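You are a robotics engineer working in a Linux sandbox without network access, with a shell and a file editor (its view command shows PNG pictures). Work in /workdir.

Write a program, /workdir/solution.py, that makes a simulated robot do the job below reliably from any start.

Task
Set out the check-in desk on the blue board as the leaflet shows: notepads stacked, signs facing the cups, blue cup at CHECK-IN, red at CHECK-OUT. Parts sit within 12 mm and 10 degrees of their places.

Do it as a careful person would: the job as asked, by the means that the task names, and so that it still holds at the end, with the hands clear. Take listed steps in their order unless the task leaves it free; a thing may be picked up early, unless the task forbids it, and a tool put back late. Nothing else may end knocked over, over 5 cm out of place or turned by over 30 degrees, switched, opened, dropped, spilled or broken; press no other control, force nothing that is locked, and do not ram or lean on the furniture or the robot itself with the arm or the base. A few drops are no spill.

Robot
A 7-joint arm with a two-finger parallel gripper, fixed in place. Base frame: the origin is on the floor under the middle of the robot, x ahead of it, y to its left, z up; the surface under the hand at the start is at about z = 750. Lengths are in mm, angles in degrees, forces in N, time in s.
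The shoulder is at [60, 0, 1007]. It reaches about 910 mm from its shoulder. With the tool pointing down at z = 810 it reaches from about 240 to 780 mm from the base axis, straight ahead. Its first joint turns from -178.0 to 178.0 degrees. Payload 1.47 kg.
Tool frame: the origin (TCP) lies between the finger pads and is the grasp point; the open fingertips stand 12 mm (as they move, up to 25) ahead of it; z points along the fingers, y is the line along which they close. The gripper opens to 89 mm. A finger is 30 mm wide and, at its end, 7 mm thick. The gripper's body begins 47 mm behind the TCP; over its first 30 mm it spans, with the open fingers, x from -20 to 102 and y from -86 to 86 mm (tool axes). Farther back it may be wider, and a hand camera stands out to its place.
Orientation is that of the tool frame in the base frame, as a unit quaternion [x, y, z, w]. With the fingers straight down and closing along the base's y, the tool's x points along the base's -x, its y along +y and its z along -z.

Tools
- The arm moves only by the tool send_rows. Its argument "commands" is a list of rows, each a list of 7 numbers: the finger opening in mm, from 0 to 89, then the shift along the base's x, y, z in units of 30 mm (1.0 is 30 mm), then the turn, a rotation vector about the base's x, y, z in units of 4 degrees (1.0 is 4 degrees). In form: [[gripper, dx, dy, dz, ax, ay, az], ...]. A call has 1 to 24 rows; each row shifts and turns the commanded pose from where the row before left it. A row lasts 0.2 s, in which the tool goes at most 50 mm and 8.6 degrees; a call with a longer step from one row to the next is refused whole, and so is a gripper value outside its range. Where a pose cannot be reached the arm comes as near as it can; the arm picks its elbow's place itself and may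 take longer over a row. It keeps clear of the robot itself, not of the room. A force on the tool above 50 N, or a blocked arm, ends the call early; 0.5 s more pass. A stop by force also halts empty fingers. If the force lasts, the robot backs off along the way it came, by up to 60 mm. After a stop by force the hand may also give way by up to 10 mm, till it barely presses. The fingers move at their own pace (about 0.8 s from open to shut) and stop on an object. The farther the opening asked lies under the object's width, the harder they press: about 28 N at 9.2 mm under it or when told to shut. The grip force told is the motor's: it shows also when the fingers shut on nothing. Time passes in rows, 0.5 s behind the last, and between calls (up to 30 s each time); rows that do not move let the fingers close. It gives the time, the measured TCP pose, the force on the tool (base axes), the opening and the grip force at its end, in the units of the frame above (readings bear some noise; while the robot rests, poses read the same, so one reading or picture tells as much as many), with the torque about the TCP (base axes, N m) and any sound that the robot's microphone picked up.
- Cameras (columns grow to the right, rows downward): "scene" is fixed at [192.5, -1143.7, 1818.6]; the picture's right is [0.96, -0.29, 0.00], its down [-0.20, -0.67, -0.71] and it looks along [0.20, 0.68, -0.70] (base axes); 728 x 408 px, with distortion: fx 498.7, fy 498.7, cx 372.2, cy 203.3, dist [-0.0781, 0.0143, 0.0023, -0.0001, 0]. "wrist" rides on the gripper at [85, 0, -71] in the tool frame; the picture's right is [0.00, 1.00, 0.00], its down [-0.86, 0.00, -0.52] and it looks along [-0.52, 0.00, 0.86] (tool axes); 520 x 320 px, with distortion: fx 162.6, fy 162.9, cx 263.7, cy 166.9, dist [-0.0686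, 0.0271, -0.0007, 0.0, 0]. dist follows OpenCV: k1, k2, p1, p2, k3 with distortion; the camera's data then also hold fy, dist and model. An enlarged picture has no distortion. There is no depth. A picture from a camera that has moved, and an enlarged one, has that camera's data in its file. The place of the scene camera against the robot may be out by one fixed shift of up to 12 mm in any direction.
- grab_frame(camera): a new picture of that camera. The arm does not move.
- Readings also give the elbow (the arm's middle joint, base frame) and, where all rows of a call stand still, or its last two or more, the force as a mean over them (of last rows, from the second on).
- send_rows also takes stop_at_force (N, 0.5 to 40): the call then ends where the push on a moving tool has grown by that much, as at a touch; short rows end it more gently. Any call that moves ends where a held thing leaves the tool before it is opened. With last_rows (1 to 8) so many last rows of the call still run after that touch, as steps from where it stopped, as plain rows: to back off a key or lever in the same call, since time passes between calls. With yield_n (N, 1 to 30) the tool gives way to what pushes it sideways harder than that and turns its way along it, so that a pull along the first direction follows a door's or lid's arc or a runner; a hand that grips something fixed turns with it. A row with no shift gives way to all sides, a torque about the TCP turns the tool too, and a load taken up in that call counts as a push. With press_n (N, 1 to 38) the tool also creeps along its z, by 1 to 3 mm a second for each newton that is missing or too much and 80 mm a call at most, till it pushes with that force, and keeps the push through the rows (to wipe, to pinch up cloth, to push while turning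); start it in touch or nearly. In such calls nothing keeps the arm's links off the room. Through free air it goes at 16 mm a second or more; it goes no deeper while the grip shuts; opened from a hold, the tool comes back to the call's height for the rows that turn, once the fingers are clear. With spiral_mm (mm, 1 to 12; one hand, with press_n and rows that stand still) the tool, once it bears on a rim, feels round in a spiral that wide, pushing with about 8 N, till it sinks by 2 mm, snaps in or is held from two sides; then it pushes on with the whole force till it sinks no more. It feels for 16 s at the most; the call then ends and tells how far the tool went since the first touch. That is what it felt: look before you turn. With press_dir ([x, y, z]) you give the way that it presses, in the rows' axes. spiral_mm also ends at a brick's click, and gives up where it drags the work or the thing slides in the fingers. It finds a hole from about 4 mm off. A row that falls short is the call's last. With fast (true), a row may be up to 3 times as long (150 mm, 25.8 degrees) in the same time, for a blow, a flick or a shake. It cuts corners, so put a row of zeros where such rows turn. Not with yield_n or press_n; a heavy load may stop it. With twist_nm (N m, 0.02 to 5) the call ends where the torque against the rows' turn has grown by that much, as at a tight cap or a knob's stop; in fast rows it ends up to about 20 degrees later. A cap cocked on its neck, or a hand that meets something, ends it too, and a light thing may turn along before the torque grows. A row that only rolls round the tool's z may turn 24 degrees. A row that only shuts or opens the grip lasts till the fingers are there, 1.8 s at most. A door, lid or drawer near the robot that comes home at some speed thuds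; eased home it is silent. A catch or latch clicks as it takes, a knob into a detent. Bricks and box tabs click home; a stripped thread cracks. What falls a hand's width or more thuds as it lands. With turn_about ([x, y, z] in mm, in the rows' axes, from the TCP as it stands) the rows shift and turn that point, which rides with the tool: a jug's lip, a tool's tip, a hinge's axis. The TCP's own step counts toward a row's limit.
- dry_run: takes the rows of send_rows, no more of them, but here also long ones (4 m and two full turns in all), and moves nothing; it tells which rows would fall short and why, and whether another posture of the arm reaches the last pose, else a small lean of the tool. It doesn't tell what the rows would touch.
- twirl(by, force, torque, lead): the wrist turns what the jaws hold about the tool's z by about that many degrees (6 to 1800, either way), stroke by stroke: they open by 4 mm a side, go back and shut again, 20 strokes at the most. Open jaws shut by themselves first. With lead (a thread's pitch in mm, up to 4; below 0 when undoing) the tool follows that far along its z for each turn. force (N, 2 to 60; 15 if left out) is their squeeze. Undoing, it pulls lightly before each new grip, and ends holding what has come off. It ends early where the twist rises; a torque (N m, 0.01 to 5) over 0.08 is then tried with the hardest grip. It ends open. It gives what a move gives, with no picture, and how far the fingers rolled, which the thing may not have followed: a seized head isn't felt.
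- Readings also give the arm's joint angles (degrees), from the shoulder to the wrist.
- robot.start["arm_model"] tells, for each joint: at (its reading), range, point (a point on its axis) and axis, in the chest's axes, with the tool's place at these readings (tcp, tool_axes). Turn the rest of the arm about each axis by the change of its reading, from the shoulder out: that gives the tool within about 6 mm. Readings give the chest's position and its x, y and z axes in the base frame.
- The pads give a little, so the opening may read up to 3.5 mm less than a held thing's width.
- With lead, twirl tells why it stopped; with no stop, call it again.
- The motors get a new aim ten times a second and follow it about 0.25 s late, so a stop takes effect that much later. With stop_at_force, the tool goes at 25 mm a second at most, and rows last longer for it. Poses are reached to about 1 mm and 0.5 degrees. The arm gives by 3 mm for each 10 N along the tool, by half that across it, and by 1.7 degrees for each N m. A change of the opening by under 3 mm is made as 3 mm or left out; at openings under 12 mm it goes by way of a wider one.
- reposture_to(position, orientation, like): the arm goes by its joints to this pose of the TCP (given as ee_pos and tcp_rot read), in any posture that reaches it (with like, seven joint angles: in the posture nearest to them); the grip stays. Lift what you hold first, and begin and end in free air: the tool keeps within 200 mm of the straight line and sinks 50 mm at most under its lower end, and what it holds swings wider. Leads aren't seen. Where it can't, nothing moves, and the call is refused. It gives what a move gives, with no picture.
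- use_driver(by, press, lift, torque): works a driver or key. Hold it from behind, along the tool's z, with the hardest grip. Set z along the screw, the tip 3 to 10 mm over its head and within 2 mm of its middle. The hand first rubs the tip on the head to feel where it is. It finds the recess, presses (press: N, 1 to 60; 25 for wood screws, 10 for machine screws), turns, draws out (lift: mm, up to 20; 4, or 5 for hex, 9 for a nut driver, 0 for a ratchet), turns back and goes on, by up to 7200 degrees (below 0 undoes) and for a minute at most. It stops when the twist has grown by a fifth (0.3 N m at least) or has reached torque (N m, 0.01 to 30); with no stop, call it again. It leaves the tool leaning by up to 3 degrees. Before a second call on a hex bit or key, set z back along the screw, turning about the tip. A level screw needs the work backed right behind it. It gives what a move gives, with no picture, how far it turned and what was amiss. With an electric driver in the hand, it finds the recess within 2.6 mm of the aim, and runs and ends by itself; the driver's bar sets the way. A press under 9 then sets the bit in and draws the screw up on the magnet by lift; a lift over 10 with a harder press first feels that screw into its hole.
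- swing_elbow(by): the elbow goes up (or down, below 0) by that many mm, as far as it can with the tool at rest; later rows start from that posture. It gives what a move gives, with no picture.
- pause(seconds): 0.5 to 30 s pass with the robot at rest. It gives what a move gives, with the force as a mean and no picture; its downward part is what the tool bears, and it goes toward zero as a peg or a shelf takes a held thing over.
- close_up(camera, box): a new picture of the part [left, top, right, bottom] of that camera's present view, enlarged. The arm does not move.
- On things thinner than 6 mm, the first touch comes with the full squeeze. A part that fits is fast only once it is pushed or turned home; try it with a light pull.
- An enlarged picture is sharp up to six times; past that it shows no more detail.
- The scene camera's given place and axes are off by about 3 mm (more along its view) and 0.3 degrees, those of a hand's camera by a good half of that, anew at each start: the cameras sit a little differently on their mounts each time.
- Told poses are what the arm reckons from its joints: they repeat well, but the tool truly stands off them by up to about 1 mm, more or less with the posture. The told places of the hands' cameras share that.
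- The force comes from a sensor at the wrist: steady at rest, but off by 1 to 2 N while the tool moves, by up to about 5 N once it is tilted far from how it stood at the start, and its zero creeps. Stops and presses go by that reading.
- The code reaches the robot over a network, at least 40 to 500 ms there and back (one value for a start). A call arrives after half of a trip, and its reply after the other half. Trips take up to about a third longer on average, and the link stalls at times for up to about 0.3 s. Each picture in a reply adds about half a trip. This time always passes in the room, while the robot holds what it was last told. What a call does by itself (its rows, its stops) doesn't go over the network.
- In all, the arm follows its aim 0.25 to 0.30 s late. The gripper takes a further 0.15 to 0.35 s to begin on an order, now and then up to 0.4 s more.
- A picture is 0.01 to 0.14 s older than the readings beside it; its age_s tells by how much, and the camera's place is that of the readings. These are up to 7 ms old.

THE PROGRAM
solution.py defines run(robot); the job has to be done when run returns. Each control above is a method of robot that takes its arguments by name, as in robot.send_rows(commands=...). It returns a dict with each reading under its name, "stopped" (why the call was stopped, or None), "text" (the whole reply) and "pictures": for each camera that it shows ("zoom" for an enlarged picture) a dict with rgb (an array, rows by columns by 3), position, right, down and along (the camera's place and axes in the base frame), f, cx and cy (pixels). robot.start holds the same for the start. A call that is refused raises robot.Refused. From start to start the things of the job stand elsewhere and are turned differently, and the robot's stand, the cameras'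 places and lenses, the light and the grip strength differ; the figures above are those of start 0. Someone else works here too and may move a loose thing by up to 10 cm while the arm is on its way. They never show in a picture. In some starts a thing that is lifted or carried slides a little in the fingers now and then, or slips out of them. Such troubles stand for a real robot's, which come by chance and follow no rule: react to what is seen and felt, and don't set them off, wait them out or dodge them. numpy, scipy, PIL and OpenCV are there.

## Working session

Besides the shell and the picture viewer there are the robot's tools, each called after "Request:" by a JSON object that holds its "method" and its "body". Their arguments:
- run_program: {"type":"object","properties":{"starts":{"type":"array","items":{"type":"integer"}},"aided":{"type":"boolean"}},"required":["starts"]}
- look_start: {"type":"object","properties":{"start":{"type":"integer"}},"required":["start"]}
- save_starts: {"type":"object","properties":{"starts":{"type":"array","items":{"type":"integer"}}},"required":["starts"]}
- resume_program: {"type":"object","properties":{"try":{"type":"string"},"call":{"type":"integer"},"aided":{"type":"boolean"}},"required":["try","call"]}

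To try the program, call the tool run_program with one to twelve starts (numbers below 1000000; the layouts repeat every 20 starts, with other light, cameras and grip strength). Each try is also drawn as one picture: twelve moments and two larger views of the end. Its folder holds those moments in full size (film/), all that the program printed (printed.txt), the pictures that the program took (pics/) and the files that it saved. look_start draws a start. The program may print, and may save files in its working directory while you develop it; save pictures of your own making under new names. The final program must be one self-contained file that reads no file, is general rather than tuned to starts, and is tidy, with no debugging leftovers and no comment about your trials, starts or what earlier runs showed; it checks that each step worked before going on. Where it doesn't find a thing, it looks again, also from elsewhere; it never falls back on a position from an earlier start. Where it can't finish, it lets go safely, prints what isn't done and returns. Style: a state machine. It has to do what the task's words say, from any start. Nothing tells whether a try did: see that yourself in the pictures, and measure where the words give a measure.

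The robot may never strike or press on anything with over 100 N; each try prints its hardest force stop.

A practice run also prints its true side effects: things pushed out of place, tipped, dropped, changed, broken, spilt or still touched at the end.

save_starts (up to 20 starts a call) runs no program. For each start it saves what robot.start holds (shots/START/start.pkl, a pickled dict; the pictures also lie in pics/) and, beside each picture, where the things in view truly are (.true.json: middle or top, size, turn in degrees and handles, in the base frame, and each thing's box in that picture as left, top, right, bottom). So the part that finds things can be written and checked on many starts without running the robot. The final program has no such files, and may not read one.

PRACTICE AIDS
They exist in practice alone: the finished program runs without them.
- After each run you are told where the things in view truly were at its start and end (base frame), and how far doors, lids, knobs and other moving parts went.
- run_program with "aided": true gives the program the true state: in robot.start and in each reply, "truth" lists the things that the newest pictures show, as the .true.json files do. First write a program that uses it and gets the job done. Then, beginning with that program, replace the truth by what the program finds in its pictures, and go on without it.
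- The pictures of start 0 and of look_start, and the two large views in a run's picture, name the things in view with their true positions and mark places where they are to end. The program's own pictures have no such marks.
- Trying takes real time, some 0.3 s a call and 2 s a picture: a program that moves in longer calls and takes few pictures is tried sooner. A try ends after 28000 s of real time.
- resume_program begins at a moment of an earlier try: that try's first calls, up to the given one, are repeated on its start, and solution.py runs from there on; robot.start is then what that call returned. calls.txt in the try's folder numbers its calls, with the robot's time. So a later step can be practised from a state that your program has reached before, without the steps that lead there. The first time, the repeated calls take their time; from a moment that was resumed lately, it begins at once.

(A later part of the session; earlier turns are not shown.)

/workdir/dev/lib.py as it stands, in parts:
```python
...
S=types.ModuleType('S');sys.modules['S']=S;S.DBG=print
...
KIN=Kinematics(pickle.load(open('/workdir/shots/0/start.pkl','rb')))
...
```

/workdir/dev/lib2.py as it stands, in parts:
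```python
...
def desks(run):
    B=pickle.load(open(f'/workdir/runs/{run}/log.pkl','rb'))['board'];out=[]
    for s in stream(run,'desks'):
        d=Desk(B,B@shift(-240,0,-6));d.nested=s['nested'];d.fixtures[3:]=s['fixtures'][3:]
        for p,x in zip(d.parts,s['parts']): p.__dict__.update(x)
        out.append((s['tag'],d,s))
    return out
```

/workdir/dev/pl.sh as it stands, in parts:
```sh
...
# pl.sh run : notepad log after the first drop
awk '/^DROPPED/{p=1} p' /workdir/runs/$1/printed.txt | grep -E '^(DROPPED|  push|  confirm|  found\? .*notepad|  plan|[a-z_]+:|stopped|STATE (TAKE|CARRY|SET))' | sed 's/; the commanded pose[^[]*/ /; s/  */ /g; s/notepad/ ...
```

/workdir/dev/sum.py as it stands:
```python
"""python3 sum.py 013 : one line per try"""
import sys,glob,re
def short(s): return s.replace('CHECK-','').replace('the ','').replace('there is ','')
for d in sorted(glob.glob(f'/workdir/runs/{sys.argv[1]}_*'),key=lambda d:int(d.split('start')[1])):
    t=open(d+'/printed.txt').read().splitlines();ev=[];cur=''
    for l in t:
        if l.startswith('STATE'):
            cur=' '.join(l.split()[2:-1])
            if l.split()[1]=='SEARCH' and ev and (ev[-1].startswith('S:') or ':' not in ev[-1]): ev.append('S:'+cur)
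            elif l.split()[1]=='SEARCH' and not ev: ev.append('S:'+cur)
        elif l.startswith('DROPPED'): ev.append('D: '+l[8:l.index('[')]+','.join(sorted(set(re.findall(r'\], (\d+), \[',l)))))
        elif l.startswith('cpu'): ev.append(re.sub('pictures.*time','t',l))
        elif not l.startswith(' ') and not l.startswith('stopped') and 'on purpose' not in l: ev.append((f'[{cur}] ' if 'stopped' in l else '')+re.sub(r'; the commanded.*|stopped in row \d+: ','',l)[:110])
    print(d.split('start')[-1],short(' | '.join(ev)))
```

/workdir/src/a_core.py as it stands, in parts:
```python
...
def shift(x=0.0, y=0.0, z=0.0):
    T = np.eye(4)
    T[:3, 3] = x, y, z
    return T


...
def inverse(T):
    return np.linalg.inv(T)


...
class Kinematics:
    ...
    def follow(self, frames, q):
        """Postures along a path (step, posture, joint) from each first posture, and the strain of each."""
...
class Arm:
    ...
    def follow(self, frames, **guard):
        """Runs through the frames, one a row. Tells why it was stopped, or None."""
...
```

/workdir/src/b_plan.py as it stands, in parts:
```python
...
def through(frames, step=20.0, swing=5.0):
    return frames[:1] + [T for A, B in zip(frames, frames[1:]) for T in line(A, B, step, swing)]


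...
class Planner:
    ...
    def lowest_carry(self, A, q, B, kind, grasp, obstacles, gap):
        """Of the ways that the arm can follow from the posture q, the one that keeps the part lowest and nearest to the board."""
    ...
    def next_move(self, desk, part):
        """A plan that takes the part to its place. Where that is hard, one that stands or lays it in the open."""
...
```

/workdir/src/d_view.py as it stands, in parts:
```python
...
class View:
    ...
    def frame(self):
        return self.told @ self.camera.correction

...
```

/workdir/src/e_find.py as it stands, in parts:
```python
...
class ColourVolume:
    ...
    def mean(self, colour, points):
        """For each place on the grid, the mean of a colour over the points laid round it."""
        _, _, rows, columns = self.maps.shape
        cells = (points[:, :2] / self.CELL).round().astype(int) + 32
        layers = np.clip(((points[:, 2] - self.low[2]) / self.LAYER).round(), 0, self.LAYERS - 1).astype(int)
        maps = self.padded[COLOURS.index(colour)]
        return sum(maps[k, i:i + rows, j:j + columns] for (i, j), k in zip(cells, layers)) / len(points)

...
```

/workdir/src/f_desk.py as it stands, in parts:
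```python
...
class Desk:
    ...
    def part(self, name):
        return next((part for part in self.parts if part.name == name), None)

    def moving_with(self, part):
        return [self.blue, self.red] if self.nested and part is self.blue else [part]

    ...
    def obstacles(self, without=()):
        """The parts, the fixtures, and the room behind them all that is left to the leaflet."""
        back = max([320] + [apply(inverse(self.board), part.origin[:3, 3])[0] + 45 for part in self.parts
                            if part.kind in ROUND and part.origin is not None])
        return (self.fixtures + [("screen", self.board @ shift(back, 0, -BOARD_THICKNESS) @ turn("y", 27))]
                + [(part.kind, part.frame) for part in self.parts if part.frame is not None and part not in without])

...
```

Request:
{"method": "run_program", "body": {"starts": [193,194,195,196,197,198,199,200,201,202], "aided": true}}

```text
start 193: the program ran to its end; ended at 854 s after 530 calls; force stops 0; side effects: none; picture: runs/040_start193/film.png
truly, at the start (base frame, mm): mesh pen pot middle [509.0, -480.0, 800.0], turned -94.0 degrees; whiteboard eraser middle [528.0, 272.0, 769.0], turned -12.0 degrees; yellow notepad middle [327.0, 309.0, 792.0], turned -79.0 degrees; yellow notepad middle [340.0, -535.0, 792.0], turned -89.0 degrees; hand gel middle [722.0, -284.0, 802.0], turned -84.0 degrees; check-in sign middle [711.0, -464.0, 770.0], turned 156.0 degrees; check-out sign middle [732.0, 240.0, 770.0], turned 7.0 degrees; cup holder middle [714.0, -56.0, 765.0], turned -84.0 degrees; blue paper cup middle [711.0, 103.0, 790.0], turned -88.0 degrees; cup holder middle [705.0, -179.0, 765.0], turned -68.0 degrees; red paper cup middle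 [711.0, 103.0, 798.0], turned -88.0 degrees; left notepad cover middle [327.0, 308.0, 795.0], turned to -0.0 degrees (shut 0.0, open 182.0)
truly, at the end (base frame, mm): mesh pen pot middle [561.0, 100.0, 806.0], turned -32.0 degrees; whiteboard eraser middle [560.0, -300.0, 775.0], turned 0.0 degrees; yellow notepad middle [542.0, -101.0, 782.0], turned -90.0 degrees; yellow notepad middle [542.0, -102.0, 788.0], turned -90.0 degrees; hand gel middle [305.0, -100.0, 808.0], turned -113.0 degrees; check-in sign middle [396.0, 51.0, 756.0], turned -90.0 degrees; check-out sign middle [397.0, -249.0, 756.0], turned -91.0 degrees; cup holder middle [305.0, 50.0, 771.0], turned 90.0 degrees; blue paper cup middle [305.0, 51.0, 800.0], turned -83.0 degrees; cup holder middle [303.0, -248.0, 771.0], turned -100.0 degrees; red paper cup middle [302.0, -248.0, 800.0], turned -141.0 degrees; check-in sign face middle [378.0, 51.0, 779.0], turned to -1.0 degrees (shut -55.0, open 60.0); notepad rest middle [327.0, 309.0, 770.0], turned -79.0 degrees; desk board middle [445.0, -100.0, 773.0], turned -90.0 degrees; right notepad cover middle [542.0, -103.0, 791.0], turned to -0.0 degrees (shut 0.0, open 182.0); check-out sign face middle [379.0, -249.0, 779.0], turned to -1.2 degrees (shut -55.0, open 60.0)
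truly, parts that move: left notepad cover turns from 0 (shut) to 182 (open) degrees: -0 at the start, -0 to -0 on the way, -0 at the end; right notepad cover turns from 0 (shut) to 182 (open) degrees: -0 at the start, -0 to -0 on the way, -0 at the end; check-out sign face turns from -55 (shut) to 60 (open) degrees: -0.9 at the start, -2.4 to 5 on the way, -1.2 at the end; check-in sign face turns from -55 (shut) to 60 (open) degrees: -0.9 at the start, -20.1 to 5.2 on the way, -1 at the end

start 194: the program ran to its end; ended at 827 s after 564 calls; force stops 0; side effects: none; picture: runs/040_start194/film.png
truly, at the start (base frame, mm): mesh pen pot middle [553.0, -374.0, 800.0], turned -102.0 degrees; whiteboard eraser middle [513.0, 380.0, 769.0], turned 0.0 degrees; yellow notepad middle [323.0, 401.0, 792.0], turned -87.0 degrees; yellow notepad middle [357.0, -417.0, 792.0], turned -92.0 degrees; hand gel middle [729.0, -179.0, 802.0], turned -64.0 degrees; check-in sign middle [736.0, -361.0, 770.0], turned 163.0 degrees; check-out sign middle [716.0, 338.0, 770.0], turned -3.0 degrees; cup holder middle [711.0, 82.0, 765.0], turned -106.0 degrees; blue paper cup middle [714.0, 179.0, 790.0], turned -71.0 degrees; cup holder middle [721.0, -52.0, 765.0], turned -107.0 degrees; red paper cup middle [714.0, 179.0, 798.0], turned -71.0 degrees; left notepad cover middle [323.0, 400.0, 795.0], turned to -0.0 degrees (shut 0.0, open 182.0); notepad rest middle [323.0, 401.0, 770.0], turned -87.0 degrees; check-out sign face middle [716.0, 320.0, 793.0], turned to -0.9 degrees (shut -55.0, open 60.0); sign rest middle [716.0, 338.0, 760.0], turned 176.0 degrees; desk board middle [445.0, 0.0, 773.0], turned -90.0 degrees
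truly, at the end (base frame, mm): mesh pen pot middle [561.0, 198.0, 806.0], turned -41.0 degrees; whiteboard eraser middle [561.0, -201.0, 775.0], turned 0.0 degrees; yellow notepad middle [543.0, -2.0, 782.0], turned -90.0 degrees; yellow notepad middle [543.0, 0.0, 788.0], turned -90.0 degrees; hand gel middle [305.0, 0.0, 808.0], turned 6.0 degrees; check-in sign middle [396.0, 148.0, 756.0], turned -89.0 degrees; check-out sign middle [395.0, -150.0, 756.0], turned -91.0 degrees; cup holder middle [305.0, 150.0, 771.0], turned -112.0 degrees; blue paper cup middle [305.0, 149.0, 800.0], turned -22.0 degrees; cup holder middle [306.0, -151.0, 771.0], turned -104.0 degrees; red paper cup middle [305.0, -151.0, 800.0], turned -85.0 degrees; check-in sign face middle [378.0, 148.0, 779.0], turned to -0.8 degrees (shut -55.0, open 60.0); desk board middle [445.0, 0.0, 773.0], turned -90.0 degrees; right notepad cover middle [543.0, -1.0, 791.0], turned to -0.0 degrees (shut 0.0, open 182.0); left notepad cover middle [543.0, -2.0, 785.0], turned to -0.0 degrees (shut 0.0, open 182.0); check-out sign face middle [377.0, -150.0, 779.0], turned to -0.7 degrees (shut -55.0, open 60.0)
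truly, parts that move: left notepad cover turns from 0 (shut) to 182 (open) degrees: -0 at the start, -0 to -0 on the way, -0 at the end; check-out sign face turns from -55 (shut) to 60 (open) degrees: -0.9 at the start, -2.4 to 5.1 on the way, -0.7 at the end; right notepad cover turns from 0 (shut) to 182 (open) degrees: -0 at the start, -0 to -0 on the way, -0 at the end; check-in sign face turns from -55 (shut) to 60 (open) degrees: -0.9 at the start, -2.6 to 5.1 on the way, -0.8 at the end

start 195: the program ran to its end; ended at 1108 s after 587 calls; force stops 0; side effects: desk cup broken; picture: runs/040_start195/film.png
truly, at the start (base frame, mm): mesh pen pot middle [512.0, -408.0, 800.0], turned -73.0 degrees; whiteboard eraser middle [528.0, 296.0, 769.0], turned 4.0 degrees; yellow notepad middle [340.0, 378.0, 792.0], turned -83.0 degrees; yellow notepad middle [335.0, -455.0, 792.0], turned -87.0 degrees; hand gel middle [694.0, -207.0, 802.0], turned -92.0 degrees; check-in sign middle [711.0, -393.0, 770.0], turned -166.0 degrees; check-out sign middle [727.0, 298.0, 770.0], turned 11.0 degrees; cup holder middle [701.0, -8.0, 765.0], turned -90.0 degrees; blue paper cup middle [720.0, 126.0, 790.0], turned -101.0 degrees; cup holder middle [700.0, -119.0, 765.0], turned -85.0 degrees; red paper cup middle [720.0, 126.0, 798.0], turned -101.0 degrees; desk board middle [445.0, -50.0, 773.0], turned -90.0 degrees; right notepad cover middle [335.0, -456.0, 795.0], turned to -0.0 degrees (shut 0.0, open 182.0)
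truly, at the end (base frame, mm): mesh pen pot middle [560.0, 148.0, 806.0], turned -9.0 degrees; whiteboard eraser middle [560.0, -251.0, 775.0], turned 0.0 degrees; yellow notepad middle [542.0, -50.0, 788.0], turned -90.0 degrees; yellow notepad middle [542.0, -52.0, 782.0], turned -90.0 degrees; hand gel middle [304.0, -50.0, 808.0], turned -86.0 degrees; check-in sign middle [396.0, 100.0, 756.0], turned -90.0 degrees; check-out sign middle [396.0, -201.0, 756.0], turned -90.0 degrees; cup holder middle [305.0, 100.0, 771.0], turned -69.0 degrees; blue paper cup middle [307.0, 101.0, 800.0], turned -89.0 degrees; cup holder middle [304.0, -201.0, 771.0], turned -87.0 degrees; red paper cup middle [305.0, -202.0, 800.0], turned -155.0 degrees; check-in sign face middle [378.0, 100.0, 779.0], turned to -0.9 degrees (shut -55.0, open 60.0); desk board middle [445.0, -50.0, 773.0], turned -90.0 degrees; notepad rest middle [340.0, 378.0, 770.0], turned -83.0 degrees; left notepad cover middle [542.0, -51.0, 791.0], turned to -0.0 degrees (shut 0.0, open 182.0); right notepad cover middle [542.0, -53.0, 785.0], turned to -0.0 degrees (shut 0.0, open 182.0)
truly, parts that move: right notepad cover turns from 0 (shut) to 182 (open) degrees: -0 at the start, -0 to -0 on the way, -0 at the end; left notepad cover turns from 0 (shut) to 182 (open) degrees: -0 at the start, -0 to -0 on the way, -0 at the end; check-in sign face turns from -55 (shut) to 60 (open) degrees: -0.9 at the start, -2.9 to 5.4 on the way, -0.9 at the end; check-out sign face turns from -55 (shut) to 60 (open) degrees: -0.9 at the start, -2.5 to 5 on the way, -0.6 at the end

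start 196: the program ran to its end; ended at 806 s after 538 calls; force stops 0; side effects: none; picture: runs/040_start196/film.png
truly, at the start (base frame, mm): mesh pen pot middle [519.0, -462.0, 800.0], turned -94.0 degrees; whiteboard eraser middle [530.0, 265.0, 769.0], turned 1.0 degrees; yellow notepad middle [321.0, 313.0, 792.0], turned -93.0 degrees; yellow notepad middle [334.0, -505.0, 792.0], turned -92.0 degrees; hand gel middle [738.0, -296.0, 802.0], turned -79.0 degrees; check-in sign middle [741.0, -459.0, 770.0], turned -174.0 degrees; check-out sign middle [719.0, 258.0, 770.0], turned 1.0 degrees; cup holder middle [707.0, -12.0, 765.0], turned -106.0 degrees; blue paper cup middle [716.0, 94.0, 790.0], turned -67.0 degrees; cup holder middle [718.0, -153.0, 765.0], turned -98.0 degrees; red paper cup middle [716.0, 94.0, 798.0], turned -67.0 degrees; desk board middle [445.0, -100.0, 773.0], turned -90.0 degrees; left notepad cover middle [321.0, 312.0, 795.0], turned to -0.0 degrees (shut 0.0, open 182.0); check-out sign face middle [719.0, 240.0, 793.0], turned to -0.9 degrees (shut -55.0, open 60.0); sign rest middle [719.0, 258.0, 760.0], turned 180.0 degrees
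truly, at the end (base frame, mm): mesh pen pot middle [560.0, 99.0, 806.0], turned -36.0 degrees; whiteboard eraser middle [559.0, -301.0, 775.0], turned 0.0 degrees; yellow notepad middle [542.0, -100.0, 788.0], turned -90.0 degrees; yellow notepad middle [542.0, -102.0, 782.0], turned -90.0 degrees; hand gel middle [304.0, -101.0, 808.0], turned -138.0 degrees; check-in sign middle [393.0, 53.0, 756.0], turned -91.0 degrees; check-out sign middle [396.0, -251.0, 756.0], turned -91.0 degrees; cup holder middle [304.0, -250.0, 771.0], turned -151.0 degrees; blue paper cup middle [306.0, 51.0, 800.0], turned -62.0 degrees; cup holder middle [305.0, 51.0, 771.0], turned -72.0 degrees; red paper cup middle [304.0, -251.0, 800.0], turned -118.0 degrees; check-in sign face middle [375.0, 53.0, 779.0], turned to -1.1 degrees (shut -55.0, open 60.0); notepad rest middle [321.0, 313.0, 770.0], turned -93.0 degrees; desk board middle [445.0, -100.0, 773.0], turned -90.0 degrees; left notepad cover middle [542.0, -100.0, 791.0], turned to -0.0 degrees (shut 0.0, open 182.0); check-out sign face middle [378.0, -250.0, 779.0], turned to -1.1 degrees (shut -55.0, open 60.0)
truly, parts that move: left notepad cover turns from 0 (shut) to 182 (open) degrees: -0 at the start, -0 to -0 on the way, -0 at the end; check-out sign face turns from -55 (shut) to 60 (open) degrees: -0.9 at the start, -2.6 to 4.8 on the way, -1.1 at the end; right notepad cover turns from 0 (shut) to 182 (open) degrees: -0 at the start, -0 to -0 on the way, -0 at the end; check-in sign face turns from -55 (shut) to 60 (open) degrees: -0.9 at the start, -3.8 to 6.3 on the way, -1.1 at the end

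start 197: the program ran to its end; ended at 1126 s after 606 calls; force stops 0; side effects: none; picture: runs/040_start197/film.png
truly, at the start (base frame, mm): mesh pen pot middle [513.0, -469.0, 800.0], turned -86.0 degrees; whiteboard eraser middle [511.0, 242.0, 769.0], turned 19.0 degrees; yellow notepad middle [325.0, 327.0, 792.0], turned -94.0 degrees; yellow notepad middle [331.0, -529.0, 792.0], turned -77.0 degrees; hand gel middle [737.0, -303.0, 802.0], turned -109.0 degrees; check-in sign middle [704.0, -453.0, 770.0], turned -169.0 degrees; check-out sign middle [718.0, 227.0, 770.0], turned 1.0 degrees; cup holder middle [727.0, -34.0, 765.0], turned -114.0 degrees; blue paper cup middle [708.0, 80.0, 790.0], turned -82.0 degrees; cup holder middle [725.0, -155.0, 765.0], turned -111.0 degrees; red paper cup middle [708.0, 80.0, 798.0], turned -82.0 degrees; desk board middle [445.0, -100.0, 773.0], turned -90.0 degrees; check-out sign face middle [718.0, 209.0, 793.0], turned to -0.9 degrees (shut -55.0, open 60.0)
truly, at the end (base frame, mm): mesh pen pot middle [559.0, 98.0, 806.0], turned -28.0 degrees; whiteboard eraser middle [561.0, -301.0, 775.0], turned 0.0 degrees; yellow notepad middle [542.0, -97.0, 788.0], turned -90.0 degrees; yellow notepad middle [542.0, -101.0, 782.0], turned -90.0 degrees; hand gel middle [306.0, -101.0, 808.0], turned -167.0 degrees; check-in sign middle [397.0, 50.0, 756.0], turned -90.0 degrees; check-out sign middle [395.0, -252.0, 756.0], turned -90.0 degrees; cup holder middle [304.0, -251.0, 771.0], turned -112.0 degrees; blue paper cup middle [306.0, 50.0, 800.0], turned -76.0 degrees; cup holder middle [306.0, 49.0, 771.0], turned -87.0 degrees; red paper cup middle [304.0, -250.0, 800.0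], turned -41.0 degrees; check-in sign face middle [379.0, 50.0, 779.0], turned to -1.2 degrees (shut -55.0, open 60.0); notepad rest middle [325.0, 327.0, 770.0], turned -94.0 degrees; desk board middle [445.0, -100.0, 773.0], turned -90.0 degrees; left notepad cover middle [542.0, -97.0, 791.0], turned to -0.0 degrees (shut 0.0, open 182.0); check-out sign face middle [377.0, -252.0, 779.0], turned to -0.7 degrees (shut -55.0, open 60.0)
truly, parts that move: check-out sign face turns from -55 (shut) to 60 (open) degrees: -0.9 at the start, -2.6 to 5.1 on the way, -0.7 at the end; left notepad cover turns from 0 (shut) to 182 (open) degrees: -0 at the start, -0 to -0 on the way, -0 at the end; right notepad cover turns from 0 (shut) to 182 (open) degrees: -0 at the start, -0 to -0 on the way, -0 at the end; check-in sign face turns from -55 (shut) to 60 (open) degrees: -0.9 at the start, -1.7 to 5 on the way, -1.2 at the end

start 198: the program ran to its end; ended at 1137 s after 650 calls; force stops 0; side effects: none; picture: runs/040_start198/film.png
truly, at the start (base frame, mm): mesh pen pot middle [512.0, -364.0, 800.0], turned -88.0 degrees; whiteboard eraser middle [529.0, 356.0, 769.0], turned 9.0 degrees; yellow notepad middle [343.0, 427.0, 792.0], turned -93.0 degrees; yellow notepad middle [322.0, -445.0, 792.0], turned -75.0 degrees; hand gel middle [723.0, -160.0, 802.0], turned -112.0 degrees; check-in sign middle [698.0, -354.0, 770.0], turned 160.0 degrees; check-out sign middle [734.0, 346.0, 770.0], turned -7.0 degrees; cup holder middle [744.0, 88.0, 765.0], turned -80.0 degrees; blue paper cup middle [737.0, 190.0, 790.0], turned -75.0 degrees; cup holder middle [744.0, -66.0, 765.0], turned -92.0 degrees; red paper cup middle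 [737.0, 190.0, 798.0], turned -75.0 degrees; desk board middle [445.0, 0.0, 773.0], turned -90.0 degrees
truly, at the end (base frame, mm): mesh pen pot middle [561.0, 198.0, 806.0], turned -35.0 degrees; whiteboard eraser middle [561.0, -201.0, 775.0], turned 0.0 degrees; yellow notepad middle [543.0, 3.0, 782.0], turned -90.0 degrees; yellow notepad middle [543.0, -2.0, 788.0], turned -90.0 degrees; hand gel middle [304.0, 0.0, 808.0], turned -153.0 degrees; check-in sign middle [397.0, 149.0, 756.0], turned -90.0 degrees; check-out sign middle [397.0, -149.0, 756.0], turned -90.0 degrees; cup holder middle [304.0, 149.0, 771.0], turned -102.0 degrees; blue paper cup middle [304.0, 148.0, 800.0], turned -1.0 degrees; cup holder middle [304.0, -149.0, 771.0], turned -89.0 degrees; red paper cup middle [305.0, -149.0, 800.0], turned -65.0 degrees; check-in sign face middle [379.0, 149.0, 779.0], turned to -0.7 degrees (shut -55.0, open 60.0); desk board middle [445.0, 0.0, 773.0], turned -90.0 degrees; right notepad cover middle [543.0, -2.0, 791.0], turned to -0.0 degrees (shut 0.0, open 182.0); left notepad cover middle [543.0, 2.0, 785.0], turned to -0.0 degrees (shut 0.0, open 182.0); check-out sign face middle [378.0, -149.0, 780.0], turned to -0.4 degrees (shut -55.0, open 60.0)
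truly, parts that move: left notepad cover turns from 0 (shut) to 182 (open) degrees: -0 at the start, -0 to -0 on the way, -0 at the end; right notepad cover turns from 0 (shut) to 182 (open) degrees: -0 at the start, -0 to -0 on the way, -0 at the end; check-in sign face turns from -55 (shut) to 60 (open) degrees: -0.9 at the start, -10.7 to 5.2 on the way, -0.7 at the end; check-out sign face turns from -55 (shut) to 60 (open) degrees: -0.9 at the start, -2 to 5.3 on the way, -0.4 at the end

start 199: the program ran to its end; ended at 915 s after 605 calls; force stops 0; side effects: none; picture: runs/040_start199/film.png
truly, at the start (base frame, mm): mesh pen pot middle [527.0, -370.0, 800.0], turned -90.0 degrees; whiteboard eraser middle [527.0, 373.0, 769.0], turned 11.0 degrees; yellow notepad middle [331.0, 400.0, 792.0], turned -90.0 degrees; yellow notepad middle [362.0, -441.0, 792.0], turned -85.0 degrees; hand gel middle [741.0, -179.0, 802.0], turned -115.0 degrees; check-in sign middle [702.0, -337.0, 770.0], turned 175.0 degrees; check-out sign middle [736.0, 342.0, 770.0], turned 2.0 degrees; cup holder middle [728.0, 71.0, 765.0], turned -98.0 degrees; blue paper cup middle [732.0, 219.0, 790.0], turned -104.0 degrees; cup holder middle [707.0, -60.0, 765.0], turned -61.0 degrees; red paper cup middle [732.0, 219.0, 798.0], turned -104.0 degrees; desk board middle [445.0, 0.0, 773.0], turned -90.0 degrees; check-in sign face middle [704.0, -319.0, 793.0], turned to -0.9 degrees (shut -55.0, open 60.0); right notepad cover middle [362.0, -442.0, 795.0], turned to -0.0 degrees (shut 0.0, open 182.0); notepad rest middle [362.0, -441.0, 770.0], turned -85.0 degrees; sign rest middle [702.0, -337.0, 760.0], turned -5.0 degrees
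truly, at the end (base frame, mm): mesh pen pot middle [560.0, 198.0, 806.0], turned -13.0 degrees; whiteboard eraser middle [560.0, -202.0, 775.0], turned -1.0 degrees; yellow notepad middle [543.0, -1.0, 788.0], turned -90.0 degrees; yellow notepad middle [543.0, 0.0, 782.0], turned -90.0 degrees; hand gel middle [304.0, -1.0, 808.0], turned -161.0 degrees; check-in sign middle [396.0, 150.0, 756.0], turned -90.0 degrees; check-out sign middle [395.0, -150.0, 756.0], turned -91.0 degrees; cup holder middle [303.0, 148.0, 771.0], turned -107.0 degrees; blue paper cup middle [303.0, 148.0, 800.0], turned -65.0 degrees; cup holder middle [304.0, -151.0, 771.0], turned -87.0 degrees; red paper cup middle [303.0, -151.0, 800.0], turned -126.0 degrees; check-in sign face middle [377.0, 150.0, 779.0], turned to -0.9 degrees (shut -55.0, open 60.0); desk board middle [445.0, 0.0, 773.0], turned -90.0 degrees; left notepad cover middle [543.0, -2.0, 791.0], turned to -0.0 degrees (shut 0.0, open 182.0); check-out sign face middle [377.0, -150.0, 779.0], turned to -1.0 degrees (shut -55.0, open 60.0); notepad rest middle [331.0, 400.0, 770.0], turned -90.0 degrees
truly, parts that move: check-in sign face turns from -55 (shut) to 60 (open) degrees: -0.9 at the start, -2.9 to 5 on the way, -0.9 at the end; right notepad cover turns from 0 (shut) to 182 (open) degrees: -0 at the start, -0 to -0 on the way, -0 at the end; left notepad cover turns from 0 (shut) to 182 (open) degrees: -0 at the start, -0 to -0 on the way, -0 at the end; check-out sign face turns from -55 (shut) to 60 (open) degrees: -0.9 at the start, -14.6 to 5.2 on the way, -1 at the end

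start 200: the program ran to its end; ended at 1403 s after 811 calls; force stops 0; side effects: none; picture: runs/040_start200/film.png
truly, at the start (base frame, mm): mesh pen pot middle [509.0, -446.0, 800.0], turned -98.0 degrees; whiteboard eraser middle [535.0, 257.0, 769.0], turned -1.0 degrees; yellow notepad middle [321.0, 317.0, 792.0], turned -95.0 degrees; yellow notepad middle [335.0, -530.0, 792.0], turned -93.0 degrees; hand gel middle [715.0, -262.0, 802.0], turned -98.0 degrees; check-in sign middle [737.0, -454.0, 770.0], turned -163.0 degrees; check-out sign middle [729.0, 240.0, 770.0], turned -4.0 degrees; cup holder middle [708.0, -15.0, 765.0], turned -86.0 degrees; blue paper cup middle [706.0, 123.0, 790.0], turned -89.0 degrees; cup holder middle [692.0, -160.0, 765.0], turned -92.0 degrees; red paper cup middle [706.0, 123.0, 798.0], turned -89.0 degrees; left notepad cover middle [321.0, 316.0, 795.0], turned to -0.0 degrees (shut 0.0, open 182.0); check-out sign face middle [728.0, 222.0, 793.0], turned to -0.9 degrees (shut -55.0, open 60.0); sign rest middle [729.0, 240.0, 760.0], turned 175.0 degrees
truly, at the end (base frame, mm): mesh pen pot middle [562.0, 99.0, 806.0], turned -45.0 degrees; whiteboard eraser middle [489.0, 215.0, 769.0], turned 20.0 degrees; yellow notepad middle [543.0, -101.0, 788.0], turned -90.0 degrees; yellow notepad middle [543.0, -101.0, 782.0], turned -90.0 degrees; hand gel middle [305.0, -98.0, 808.0], turned -22.0 degrees; check-in sign middle [396.0, 53.0, 756.0], turned -91.0 degrees; check-out sign middle [394.0, -249.0, 756.0], turned -91.0 degrees; cup holder middle [306.0, 51.0, 771.0], turned -18.0 degrees; blue paper cup middle [307.0, 51.0, 800.0], turned -86.0 degrees; cup holder middle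 [306.0, -249.0, 771.0], turned -123.0 degrees; red paper cup middle [307.0, -248.0, 800.0], turned -143.0 degrees; check-in sign face middle [378.0, 53.0, 779.0], turned to -1.0 degrees (shut -55.0, open 60.0); notepad rest middle [321.0, 317.0, 770.0], turned -95.0 degrees; desk board middle [445.0, -100.0, 773.0], turned -90.0 degrees; left notepad cover middle [543.0, -101.0, 791.0], turned to -0.0 degrees (shut 0.0, open 182.0); right notepad cover middle [543.0, -102.0, 785.0], turned to -0.0 degrees (shut 0.0, open 182.0)
truly, parts that move: left notepad cover turns from 0 (shut) to 182 (open) degrees: -0 at the start, -0 to -0 on the way, -0 at the end; check-out sign face turns from -55 (shut) to 60 (open) degrees: -0.9 at the start, -16.2 to 5.3 on the way, -0.7 at the end; right notepad cover turns from 0 (shut) to 182 (open) degrees: -0 at the start, -0 to -0 on the way, -0 at the end; check-in sign face turns from -55 (shut) to 60 (open) degrees: -0.9 at the start, -2.1 to 5.3 on the way, -1 at the end

start 201: the program ran to its end; ended at 1335 s after 708 calls; force stops 0; side effects: none; picture: runs/040_start201/film.png
truly, at the start (base frame, mm): mesh pen pot middle [538.0, -431.0, 800.0], turned -98.0 degrees; whiteboard eraser middle [530.0, 308.0, 769.0], turned -10.0 degrees; yellow notepad middle [330.0, 396.0, 792.0], turned -87.0 degrees; yellow notepad middle [335.0, -475.0, 792.0], turned -108.0 degrees; hand gel middle [691.0, -204.0, 802.0], turned -81.0 degrees; check-in sign middle [724.0, -413.0, 770.0], turned 178.0 degrees; check-out sign middle [725.0, 311.0, 770.0], turned 6.0 degrees; cup holder middle [721.0, 44.0, 765.0], turned -74.0 degrees; blue paper cup middle [723.0, 179.0, 790.0], turned -71.0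 degrees; cup holder middle [714.0, -127.0, 765.0], turned -87.0 degrees; red paper cup middle [723.0, 179.0, 798.0], turned -71.0 degrees; desk board middle [445.0, -50.0, 773.0], turned -90.0 degrees
truly, at the end (base frame, mm): mesh pen pot middle [560.0, 149.0, 806.0], turned -37.0 degrees; whiteboard eraser middle [562.0, -251.0, 775.0], turned 0.0 degrees; yellow notepad middle [542.0, -49.0, 788.0], turned -90.0 degrees; yellow notepad middle [542.0, -52.0, 782.0], turned -90.0 degrees; hand gel middle [306.0, -48.0, 808.0], turned 32.0 degrees; check-in sign middle [402.0, 99.0, 756.0], turned -88.0 degrees; check-out sign middle [397.0, -201.0, 756.0], turned -90.0 degrees; cup holder middle [307.0, -201.0, 771.0], turned -117.0 degrees; blue paper cup middle [305.0, 100.0, 800.0], turned -107.0 degrees; cup holder middle [306.0, 99.0, 771.0], turned -114.0 degrees; red paper cup middle [308.0, -202.0, 800.0], turned -164.0 degrees; check-in sign face middle [384.0, 99.0, 780.0], turned to -0.5 degrees (shut -55.0, open 60.0); desk board middle [445.0, -50.0, 773.0], turned -90.0 degrees; left notepad cover middle [542.0, -50.0, 791.0], turned to -0.0 degrees (shut 0.0, open 182.0); notepad rest middle [330.0, 396.0, 770.0], turned -87.0 degrees; check-out sign face middle [379.0, -201.0, 779.0], turned to -0.7 degrees (shut -55.0, open 60.0)
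truly, parts that move: left notepad cover turns from 0 (shut) to 182 (open) degrees: -0 at the start, -0 to -0 on the way, -0 at the end; right notepad cover turns from 0 (shut) to 182 (open) degrees: -0 at the start, -0 to -0 on the way, -0 at the end; check-in sign face turns from -55 (shut) to 60 (open) degrees: -0.9 at the start, -2.5 to 5.3 on the way, -0.5 at the end; check-out sign face turns from -55 (shut) to 60 (open) degrees: -0.9 at the start, -2.7 to 5.3 on the way, -0.7 at the end

start 202: the program ran to its end; ended at 1599 s after 1066 calls; force stops 0; side effects: none; picture: runs/040_start202/film.png
truly, at the start (base frame, mm): mesh pen pot middle [521.0, -404.0, 800.0], turned -85.0 degrees; whiteboard eraser middle [536.0, 337.0, 769.0], turned 5.0 degrees; yellow notepad middle [330.0, 390.0, 792.0], turned -88.0 degrees; yellow notepad middle [328.0, -465.0, 792.0], turned -85.0 degrees; hand gel middle [705.0, -239.0, 802.0], turned -97.0 degrees; check-in sign middle [731.0, -405.0, 770.0], turned 162.0 degrees; check-out sign middle [745.0, 287.0, 770.0], turned 11.0 degrees; cup holder middle [702.0, 11.0, 765.0], turned -79.0 degrees; blue paper cup middle [715.0, 164.0, 790.0], turned -93.0 degrees; cup holder middle [715.0, -94.0, 765.0], turned -82.0 degrees; red paper cup middle [715.0, 164.0, 798.0], turned -93.0 degrees; left notepad cover middle [330.0, 389.0, 795.0], turned to -0.0 degrees (shut 0.0, open 182.0); notepad rest middle [330.0, 390.0, 770.0], turned -88.0 degrees; check-out sign face middle [748.0, 269.0, 793.0], turned to -0.9 degrees (shut -55.0, open 60.0); sign rest middle [745.0, 287.0, 760.0], turned -170.0 degrees; desk board middle [445.0, -50.0, 773.0], turned -90.0 degrees
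truly, at the end (base frame, mm): mesh pen pot middle [558.0, 150.0, 806.0], turned -23.0 degrees; whiteboard eraser middle [561.0, -251.0, 775.0], turned -1.0 degrees; yellow notepad middle [542.0, -52.0, 788.0], turned -90.0 degrees; yellow notepad middle [543.0, -53.0, 782.0], turned -90.0 degrees; hand gel middle [303.0, -49.0, 808.0], turned -60.0 degrees; check-in sign middle [395.0, 101.0, 756.0], turned -90.0 degrees; check-out sign middle [392.0, -199.0, 756.0], turned -90.0 degrees; cup holder middle [305.0, 100.0, 771.0], turned -57.0 degrees; blue paper cup middle [305.0, 101.0, 800.0], turned -145.0 degrees; cup holder middle [301.0, -200.0, 771.0], turned -113.0 degrees; red paper cup middle [301.0, -200.0, 800.0], turned 154.0 degrees; check-in sign face middle [377.0, 101.0, 779.0], turned to -0.7 degrees (shut -55.0, open 60.0); desk board middle [445.0, -50.0, 773.0], turned -90.0 degrees; left notepad cover middle [542.0, -53.0, 791.0], turned to -0.0 degrees (shut 0.0, open 182.0); right notepad cover middle [543.0, -53.0, 785.0], turned to -0.0 degrees (shut 0.0, open 182.0); notepad rest middle [330.0, 390.0, 770.0], turned -88.0 degrees
truly, parts that move: left notepad cover turns from 0 (shut) to 182 (open) degrees: -0 at the start, -0 to -0 on the way, -0 at the end; check-out sign face turns from -55 (shut) to 60 (open) degrees: -0.9 at the start, -3 to 5.7 on the way, -1.6 at the end; right notepad cover turns from 0 (shut) to 182 (open) degrees: -0 at the start, -0 to -0 on the way, -0 at the end; check-in sign face turns from -55 (shut) to 60 (open) degrees: -0.9 at the start, -20.4 to 5.2 on the way, -0.7 at the end
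```

```bash
cd /workdir; python3 dev/sum.py 040 | sed 's/force on tool changed by as much as was asked/FORCE/g; s/ | cpu.*//' | cut -c1-620
```

```text
193 D: pen pot 0 | D: IN holder 0,180 | D: OUT holder 0 | The desk is set out.
194 approach: pen pot has moved | D: eraser 0 | D: blue cup 0 | D: hand gel 0 | The desk is set out.
195 approach: pen pot has moved | D: IN holder 1 | D: OUT holder 0 | D: red cup 0 | The desk is set out.
196 D: pen pot 0 | D: OUT sign 2 | D: IN holder 0 | The desk is set out.
197 D: IN sign 21 | D: OUT holder 0,86 | D: red cup 83 | The desk is set out.
198 D: pen pot 0 | [pen pot] carry: held thing left tool | D: IN holder 0 | D: red cup 1 | carry: hand gel did not come along | The desk is set out.
199 [pen pot] take: FORCE | D: pen pot 23 | set_down: pen pot touched down too early | D: IN sign 34 | D: red cup 0 | The desk is set out.
200 D: pen pot 0 | D: eraser 180 | approach: IN holder has moved | D: hand gel 90 | set_down: hand gel touched down too early | set_down: hand gel touched down too early | Not in place: eraser.
201 take: upper notepad has moved | D: blue cup 1 | D: red cup 1 | D: hand gel 54 | [upper notepad] push: FORCE | [upper notepad] push: FORCE | [upper notepad] push: FORCE | The desk is set out.
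202 D: pen pot 12 | D: eraser 26 | carry: eraser did not come along | D: hand gel 90 | [OUT sign] carry: held thing left tool | [hand gel] carry: held thing left tool | The desk is set out.
```

```bash
cd /workdir && f() { grep -v '^  \(at\|repo\|fallen\|grip\)' | sed 's/; the commanded pose[^[]*/ /; s/  */ /g' | grep -v 'STATE \(CHOOSE\|RECOVER\)' | cut -c1-175; }; awk '/DROPPED eraser/{p=1} /STATE APPROACH lower/{p=0} p' runs/040_start200/printed.txt | f | head -24; echo ...; grep -n 'eraser' runs/040_start200/printed.txt | tail -5 | f; echo; awk '/DROPPED red/{p=1} p' runs/040_start195/printed.txt | f | head -8; grep -h -B12 'DROPPED red' runs/040_start195/printed.txt | grep -E 'grip|plan' | cut -c1-150;  grep -h 'DROPPED \(red\|blue\)' runs/040_*/printed.txt | cut -c1-170
```

```text
DROPPED eraser [448.3, 97.2, 913.6] {"('whi', [492.0, 216.0, 769.0], 180, [750.0, 788.0])"}
stopped: let go on purpose [448.3, 97.2, 913.6] [ 0.1 0. -0.2]
carry: let go on purpose
STATE SEARCH eraser 212.3
 found? pen pot 1 (([561.7, 99.9, 756.6]), (5.7), (0.47), 1.0, (3.5), 0, True) ERR [-0.3 0.9 0.6 0. ]
 found? eraser 1 (([456.7, 110.2, 756. ]), (4.9), (0.13), 0.01, (4.0), 0, True) ERR [ -35.3 -105.8 6. -16.1] tilt 180
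 found? eraser 3 (([482.3, 238.3, 762.6]), (21.4), (0.39), 0.31, (3.9), 87, True) ERR [-9.7 22.3 12.6 0.4] tilt 180
 found? eraser 1 (([453.9, 110. , 755.9]), (4.7), (0.11), 0.0, (9.9), 0, True) ERR [ -38.1 -106. 5.9 -16.3] tilt 180
 found? eraser 3 (([481.1, 234.3, 762.5]), (21.3), (0.39), 0.35, (10.5), 79, True) ERR [-10.9 18.3 12.5 0.3] tilt 180
 found? eraser 1 (([452.4, 110.1, 756.1]), (4.7), (0.12), 0.0, (14.5), 0, True) ERR [ -39.6 -105.9 6.1 -16.3] tilt 180
 found? eraser 3 (([491.6, 215.4, 750.1]), (21.4), (0.43), 0.29, (15.2), 0, True) ERR [-0.4 -0.6 0.1 0.4] tilt 180
STATE SEARCH eraser 326.2
 found? pen pot 1 (([561.6, 99.9, 756.7]), (5.7), (0.47), 1.0, (3.5), 0, True) ERR [-0.4 0.9 0.7 0. ]
 found? eraser 1 (([458.3, 110.1, 756. ]), (4.9), (0.13), 0.01, (4.0), 0, True) ERR [ -33.7 -105.9 6. -16.1] tilt 180
 found? eraser 3 (([480.5, 237.7, 762.6]), (21.6), (0.4), 0.3, (4.0), 87, True) ERR [-11.5 21.7 12.6 0.6] tilt 180
 found? eraser 1 (([453.8, 109.9, 755.9]), (4.3), (0.12), 0.0, (9.8), 0, True) ERR [ -38.2 -106.1 5.9 -16.7] tilt 180
 found? eraser 3 (([488.3, 235. , 762.9]), (21.2), (0.37), 0.36, (10.5), 75, True) ERR [-3.7 19. 12.9 0.2] tilt 180
 found? eraser 1 (([453.5, 109.8, 755.9]), (3.8), (0.11), 0.0, (14.4), 0, True) ERR [ -38.5 -106.2 5.9 -17.2] tilt 180
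 found? eraser 3 (([491.9, 215.5, 749.8]), (21.4), (0.42), 0.29, (15.2), 0, True) ERR [-0.1 -0.5 -0.2 0.4] tilt 180
...
791: fallen eraser [((0.42), 0.69, 105), ((0.33), 0.34, 95), ((0.16), 0.52, 112)]
792: fallen eraser [((0.42), 0.66, 103), ((0.38), 0.7, 105), ((0.23), 0.69, 89)]
793: fallen eraser [((0.42), 0.7, 104)]
794: found? eraser 3 (([481.6, 15.9, 763.3]), (-0.8), (0.38), 0.7, (2.9), 104, False) ERR [ -7.4 -199.1 13.3 -20.8] tilt 180
797:Not in place: eraser.

DROPPED red cup [317.4, 78.9, 948.6] {"('red', [307.0, 101.0, 809.0], 0, [769.0, 849.0])"}
stopped: let go on purpose [317.4, 78.9, 948.6] [-0.6 1. 0.4]
carry: let go on purpose
STATE SEARCH red cup 925.2
 found? CHECK-IN sign 1 (([395.8, 100. , 755.1]), (0.0), (0.61), 0.94, (3.9), 0, False) ERR [-0.2 0. -0.9 0. ]
 found? blue cup 1 (([306.1, 100.3, 760.5]), (11.6), (0.63), 0.72, (3.0), 0, True) ERR [-0.9 -0.7 0.5 0. ]
STATE APPROACH red cup 954.2
 plan 24 120 (1.6, 0.0, 80, [-0.0, -0.0, -1.0], [0.0, 0.0, 93.0], [21.0, -39.0, 2.0, 160.0, 1.0, 58.0, 40.0], [303.0, -201.0, 760.0])
  grip 80 -> 80.1 0.0 F [-0.2  1.   0.3] [-0.15, -0.06, 0.01] [305.2, 100.3, 908.7]
  grip 56 -> 57.7 3.8 F [-0.2  0.8  1.7] [-0.12, -0.05, 0.01] [305.3, 100.1, 862.7]
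DROPPED blue cup [392.8, 91.9, 910.5] {"('red', [426.0, 78.0, 805.0], 0, [765.0, 845.0])", "('blu', [426.0, 78.0, 797.0], 0, [757.0, 837.0])"}
DROPPED red cup [317.4, 78.9, 948.6] {"('red', [307.0, 101.0, 809.0], 0, [769.0, 849.0])"}
DROPPED red cup [337.3, -20.6, 949.7] {"('red', [257.0, -38.0, 784.0], 83, [739.0, 828.0])"}
DROPPED red cup [344.1, 23.3, 921.4] {"('red', [340.0, 63.0, 796.0], 1, [756.0, 837.0])"}
DROPPED red cup [323.1, 109.7, 949.1] {"('red', [304.0, 148.0, 808.0], 0, [768.0, 849.0])"}
DROPPED blue cup [326.4, 84.4, 906.9] {"('red', [347.0, 54.0, 805.0], 1, [764.0, 846.0])", "('blu', [347.0, 54.0, 796.0], 1, [756.0, 837.0])"}
DROPPED red cup [336.4, -138.3, 904.8] {"('red', [342.0, -91.0, 796.0], 1, [756.0, 837.0])"}
```

```bash
cd /workdir && f() { grep -v '^  \(at\|repo\|fallen\|grip\)' | sed 's/; the commanded pose[^[]*/ /; s/  */ /g' | grep -v 'STATE \(CHOOSE\|RECOVER\)' | cut -c1-175; }; awk '/DROPPED hand gel/{p=1} p' runs/040_start201/printed.txt | f | head -50
```

```text
DROPPED hand gel [540.4, -132.7, 890.0] {"('han', [589.0, -207.0, 806.0], 54, [753.0, 860.0])"}
stopped: let go on purpose [540.4, -132.7, 890.0] [ 0. -0.1 -0.1]
carry: let go on purpose
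STATE SEARCH hand gel 953.8
 found? eraser 1 (([ 562.6, -252.6, 755.9]), (-0.0), (0.54), 0.63, (5.0), 0, False) ERR [ 0.6 -1.6 -0.1 0. ]
 found? upper notepad 1 (([543.7, -43.1, 786.6]), (0.1), (0.55), 0.97, (4.5), 0, False) ERR [ 1.7 -1.1 0.6 0.1]
 found? CHECK-OUT sign 1 (([ 398.9, -201.8, 755.6]), (-0.3), (0.46), 0.95, (4.4), 0, False) ERR [ 1.9 -0.8 -0.4 -0.3]
 found? hand gel 1 (([ 542.1, -142.9, 791.9]), (2.4), (0.16), 0.03, (4.7), 0, False) ERR [-46.9 64.1 38.9 0. ] tilt 54
 found? hand gel 3 (([ 589. , -165.6, 775.6]), (-15.6), (0.51), 0.94, (4.5), 54, False) ERR [ 0. 41.4 22.6 0. ] tilt 54
STATE APPROACH hand gel 987.5
 plan 327 2684 (18.9, 5.6, 62, [0.35, -0.61, -0.71], [-6.0, 10.0, 70.0], [-26.0, 24.0, -1.0, 97.0, 11.0, 61.0, 54.0], [306.0, -51.0, 756.0])
 confirm hand gel [ 588.9 -166.4 776. ] 0.73 0.95 1.76 [0.9 0.7] APPROACH ERR [-0.1 40.6 23. 0. ] tilt 54
STATE TAKE hand gel 1009.2
 confirm hand gel [ 589. -166.9 775.9] 0.79 0.89 1.66 [0.5 0.2] TAKE ERR [-0. 40.1 22.9 0. ] tilt 54
STATE CARRY hand gel 1024.5
STATE SET_DOWN hand gel 1039.2
stopped: stopped in row 6: the force on the tool changed by as much as was asked [300.4, -61.2, 827.8] [-0.5 0.3 0.7]
STATE VERIFY hand gel 1048.6
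 confirm hand gel [306.9 -47.9 756.5] 0.59 0.91 1.94 [3.4 0. ] VERIFY ERR [0.9 0.1 0.5 0. ]
STATE INSPECT hand gel 1048.6
 found? pen pot 1 (([561. , 148.3, 755.5]), (58.6), (0.43), 1.0, (6.5), 0, False) ERR [ 1. 0.3 -0.5 0. ]
 found? eraser 1 (([ 563.2, -253.5, 756.1]), (-0.1), (0.63), 0.94, (6.1), 0, False) ERR [ 1.2 -2.5 0.1 -0.1]
 found? upper notepad 1 (([542.8, -41.3, 788.8]), (-0.2), (0.59), 0.96, (5.8), 0, False) ERR [ 0.8 0.7 2.8 -0.2]
 found? CHECK-IN sign 1 (([404.1, 98.8, 755.6]), (2.7), (0.54), 0.96, (5.4), 0, False) ERR [ 2.1 -0.2 -0.4 0.7]
 found? CHECK-OUT sign 1 (([ 399.4, -203.2, 754.9]), (-0.4), (0.47), 0.91, (5.2), 0, False) ERR [ 2.4 -2.2 -1.1 -0.4]
 found? blue cup 1 (([306.7, 98.9, 759.5]), (11.3), (0.72), 0.67, (3.5), 0, False) ERR [ 1.7 -1.1 -0.5 0. ]
 found? red cup 1 (([ 309.8, -204.3, 760.2]), (-21.2), (0.67), 0.85, (3.6), 0, False) ERR [ 1.8 -2.3 0.2 0. ]
 found? hand gel 1 (([307.9, -49.1, 754.6]), (120.0), (0.62), 0.87, (4.7), 0, False) ERR [ 1.9 -1.1 -1.4 0. ]
STATE PUSH upper notepad 1101.6
 push -90.0 2 [543. -51. 786.] 45 0 786.8 7 0 0 1 [543. 86. 809.]
stopped: stopped in row 4: the force on the tool changed by as much as was asked [542.7, 86.1, 811.2] [-1. 0.2 0.9]
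push: stopped in row 4: the force on the tool changed by as much as was asked 
STATE SEARCH upper notepad 1129.8
 found? upper notepad 1 (([543.3, -41.6, 789.3]), (-0.2), (0.51), 0.95, (5.0), 0, False) ERR [ 1.3 0.4 3.3 -0.2]
STATE PUSH upper notepad 1158.2
 push -90.0 2 [543. -51. 786.] 45 12 786.8 7 0 0 1 [555. 85. 809.]
stopped: stopped in row 4: the force on the tool changed by as much as was asked [556.1, 86.0, 811.2] [-0.8 0. 0.9]
push: stopped in row 4: the force on the tool changed by as much as was asked 
STATE SEARCH upper notepad 1177.9
 found? upper notepad 1 (([543.7, -41.6, 789.8]), (-0.1), (0.56), 0.95, (5.0), 0, False) ERR [ 1.7 0.4 3.8 -0.1]
STATE PUSH upper notepad 1206.2
 push -90.0 2 [544. -51. 786.] 70 -12 790.2 7 0 0 1 [532. 86. 809.]
stopped: stopped in row 4: the force on the tool changed by as much as was asked [532.0, 85.7, 811.2] [-1. 0. 0.8]
push: stopped in row 4: the force on the tool changed by as much as was asked 
STATE SEARCH upper notepad 1226.5
 found? upper notepad 1 (([543.6, -41.4, 790. ]), (-0.1), (0.54), 0.95, (5.0), 0, False) ERR [ 1.6 0.6 4. -0.1]
STATE PUSH upper notepad 1255.0
 push -90.0 2 [544. -51. 786.] 70 0 757.2 7 0 -15 1 [544. 80. 779.]
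stopped: stopped in row 4: the force on the tool changed by as much as was asked [543.2, 74.6, 780.0] [-0.9 -0.2 0.8]
STATE VERIFY upper notepad 1279.2
```

```bash
cd /workdir/dev && cat t56.py | head -30; cat > t59.py <<'E'
from lib2 import *
P=Planner(KIN);S.DBG=lambda *a:None
name=sys.argv[1]
for run in sys.argv[2:]:
    d=[x for x in desks(run) if x[0]=='APPROACH '+name][0][1];p=d.part(name);pl=P.next_move(d,p);g=pl.grasp
    A=shift(0,0,15)@p.frame@g.way_in[-1];ob=d.obstacles(d.moving_with(p))
    q=KIN.follow(through([p.frame@T for T in g.way_in]+[A]),pl.posture[None])[0][-1,0]
    w=np.array(P.lowest_carry(A,q,pl.goal@g.landing,p.kind,g,ob,22));part=(w@inverse(g.hold))
    print(run[-3:],'n',len(w),'top',round(part[:,2,3].max()-750),'mean',round(part[:,2,3].mean()-750),'minx',round(part[:,0,3].min()),'z',(part[::3,2,3]-750).round().astype(int).tolist())
E
OMP_NUM_THREADS=1 python3 t59.py eraser 040_start200 040_start19{3,4,5,6,8} 039_start192; OMP_NUM_THREADS=1 python3 t59.py 'pen pot' 040_start200 040_start194;OMP_NUM_THREADS=1 python3 t59.py 'CHECK-OUT sign' 040_start200 040_start194; OMP_NUM_THREADS=1 python3 t59.py 'CHECK-IN sign' 040_start200 040_start194;OMP_NUM_THREADS=1 python3 t59.py 'blue cup' 040_start200 040_start194; OMP_NUM_THREADS=1 python3 t59.py 'hand gel' 040_start200 040_start194
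```

```text
from lib2 import *
P=Planner(KIN);S.DBG=lambda *a:0
for run in sys.argv[1:]:
    seen=set()
    for tag,d,s in desks(run):
        if not tag.startswith('APPROACH') or 'notepad' not in tag: continue
        p=d.part(tag.split(' ',1)[1])
        if p.taken or tag in seen: continue
        seen.add(tag)
        pl=P.next_move(d,p);g=pl.grasp;obs=d.obstacles([p]);sp=load_points('notepad',g)
        fr=through([p.frame@T for T in g.way_in]+[shift(0,0,15)@p.frame@g.way_in[-1]]);q=KIN.follow(fr,pl.posture[None])[0][-1,0];A=fr[-1];B=pl.goal@g.landing
        t0=time.time();way=P.lowest_carry(A,q,B,'notepad',g,obs,22);t0=time.time()-t0
        part=(np.array(way)@inverse(g.hold))[:,:3,3];st=P.strain(way+line(way[-1],B),np.array([q]),obs)[0];tr=KIN.follow(way,q[None])[0][:,0]
        print(run[-3:],d.board[1,3].round(),p.frame[:2,3].round(),g.hold[:2,2].round(2),'cost',round(pl.cost),'n',len(way),'max z',round(part[:,2].max()-750),'min x',round(part[:,0].min()),'strain',round(st),'rob',round(clearance(ROBOT,way,sp).min()),'q4',tr[:,3].max().round(),'fore',KIN.forearm_clearance(ROBOT,tr).min().round(),'t',round(t0,1))
200 n 40 top 130 mean 77 minx 429 z [29, 74, 88, 130, 130, 130, 126, 84, 54, 54, 54, 36, 30, 30]
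193 n 35 top 130 mean 83 minx 492 z [27, 66, 108, 130, 130, 130, 116, 74, 54, 54, 58, 30]
194 n 39 top 130 mean 74 minx 424 z [29, 66, 98, 130, 130, 130, 100, 58, 54, 54, 54, 30, 30]
195 n 34 top 130 mean 82 minx 486 z [28, 66, 108, 130, 130, 130, 116, 74, 54, 50, 30, 30]
196 n 41 top 130 mean 77 minx 426 z [30, 72, 78, 108, 130, 130, 130, 104, 62, 54, 54, 50, 30, 30]
198 n 34 top 130 mean 81 minx 490 z [28, 70, 112, 130, 130, 130, 108, 66, 54, 50, 30, 30]
192 n 43 top 130 mean 75 minx 421 z [28, 69, 70, 98, 130, 130, 130, 104, 62, 54, 54, 54, 36, 30, 30]
200 n 30 top 54 mean 41 minx 509 z [26, 30, 30, 30, 54, 54, 54, 54, 50, 30]
194 n 34 top 54 mean 40 minx 505 z [26, 26, 30, 30, 30, 54, 54, 54, 54, 54, 30, 30]
200 n 43 top 144 mean 100 minx 397 z [58, 97, 137, 144, 124, 140, 139, 135, 119, 83, 78, 78, 62, 30, 30]
194 n 35 top 145 mean 103 minx 397 z [68, 112, 126, 145, 144, 142, 125, 88, 83, 74, 62, 58]
200 n 36 top 171 mean 105 minx 397 z [68, 112, 156, 170, 131, 143, 108, 76, 75, 71, 70, 70]
194 n 36 top 128 mean 73 minx 397 z [53, 52, 86, 128, 113, 75, 71, 70, 70, 66, 62, 36]
200 n 25 top 78 mean 66 minx 307 z [26, 50, 78, 70, 66, 66, 78, 78, 62]
194 n 25 top 78 mean 66 minx 306 z [22, 62, 70, 70, 66, 74, 78, 78, 62]
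200 n 26 top 78 mean 49 minx 305 z [26, 30, 30, 30, 46, 78, 78, 78, 42]
194 n 21 top 78 mean 61 minx 305 z [22, 52, 70, 66, 66, 78, 64]
```

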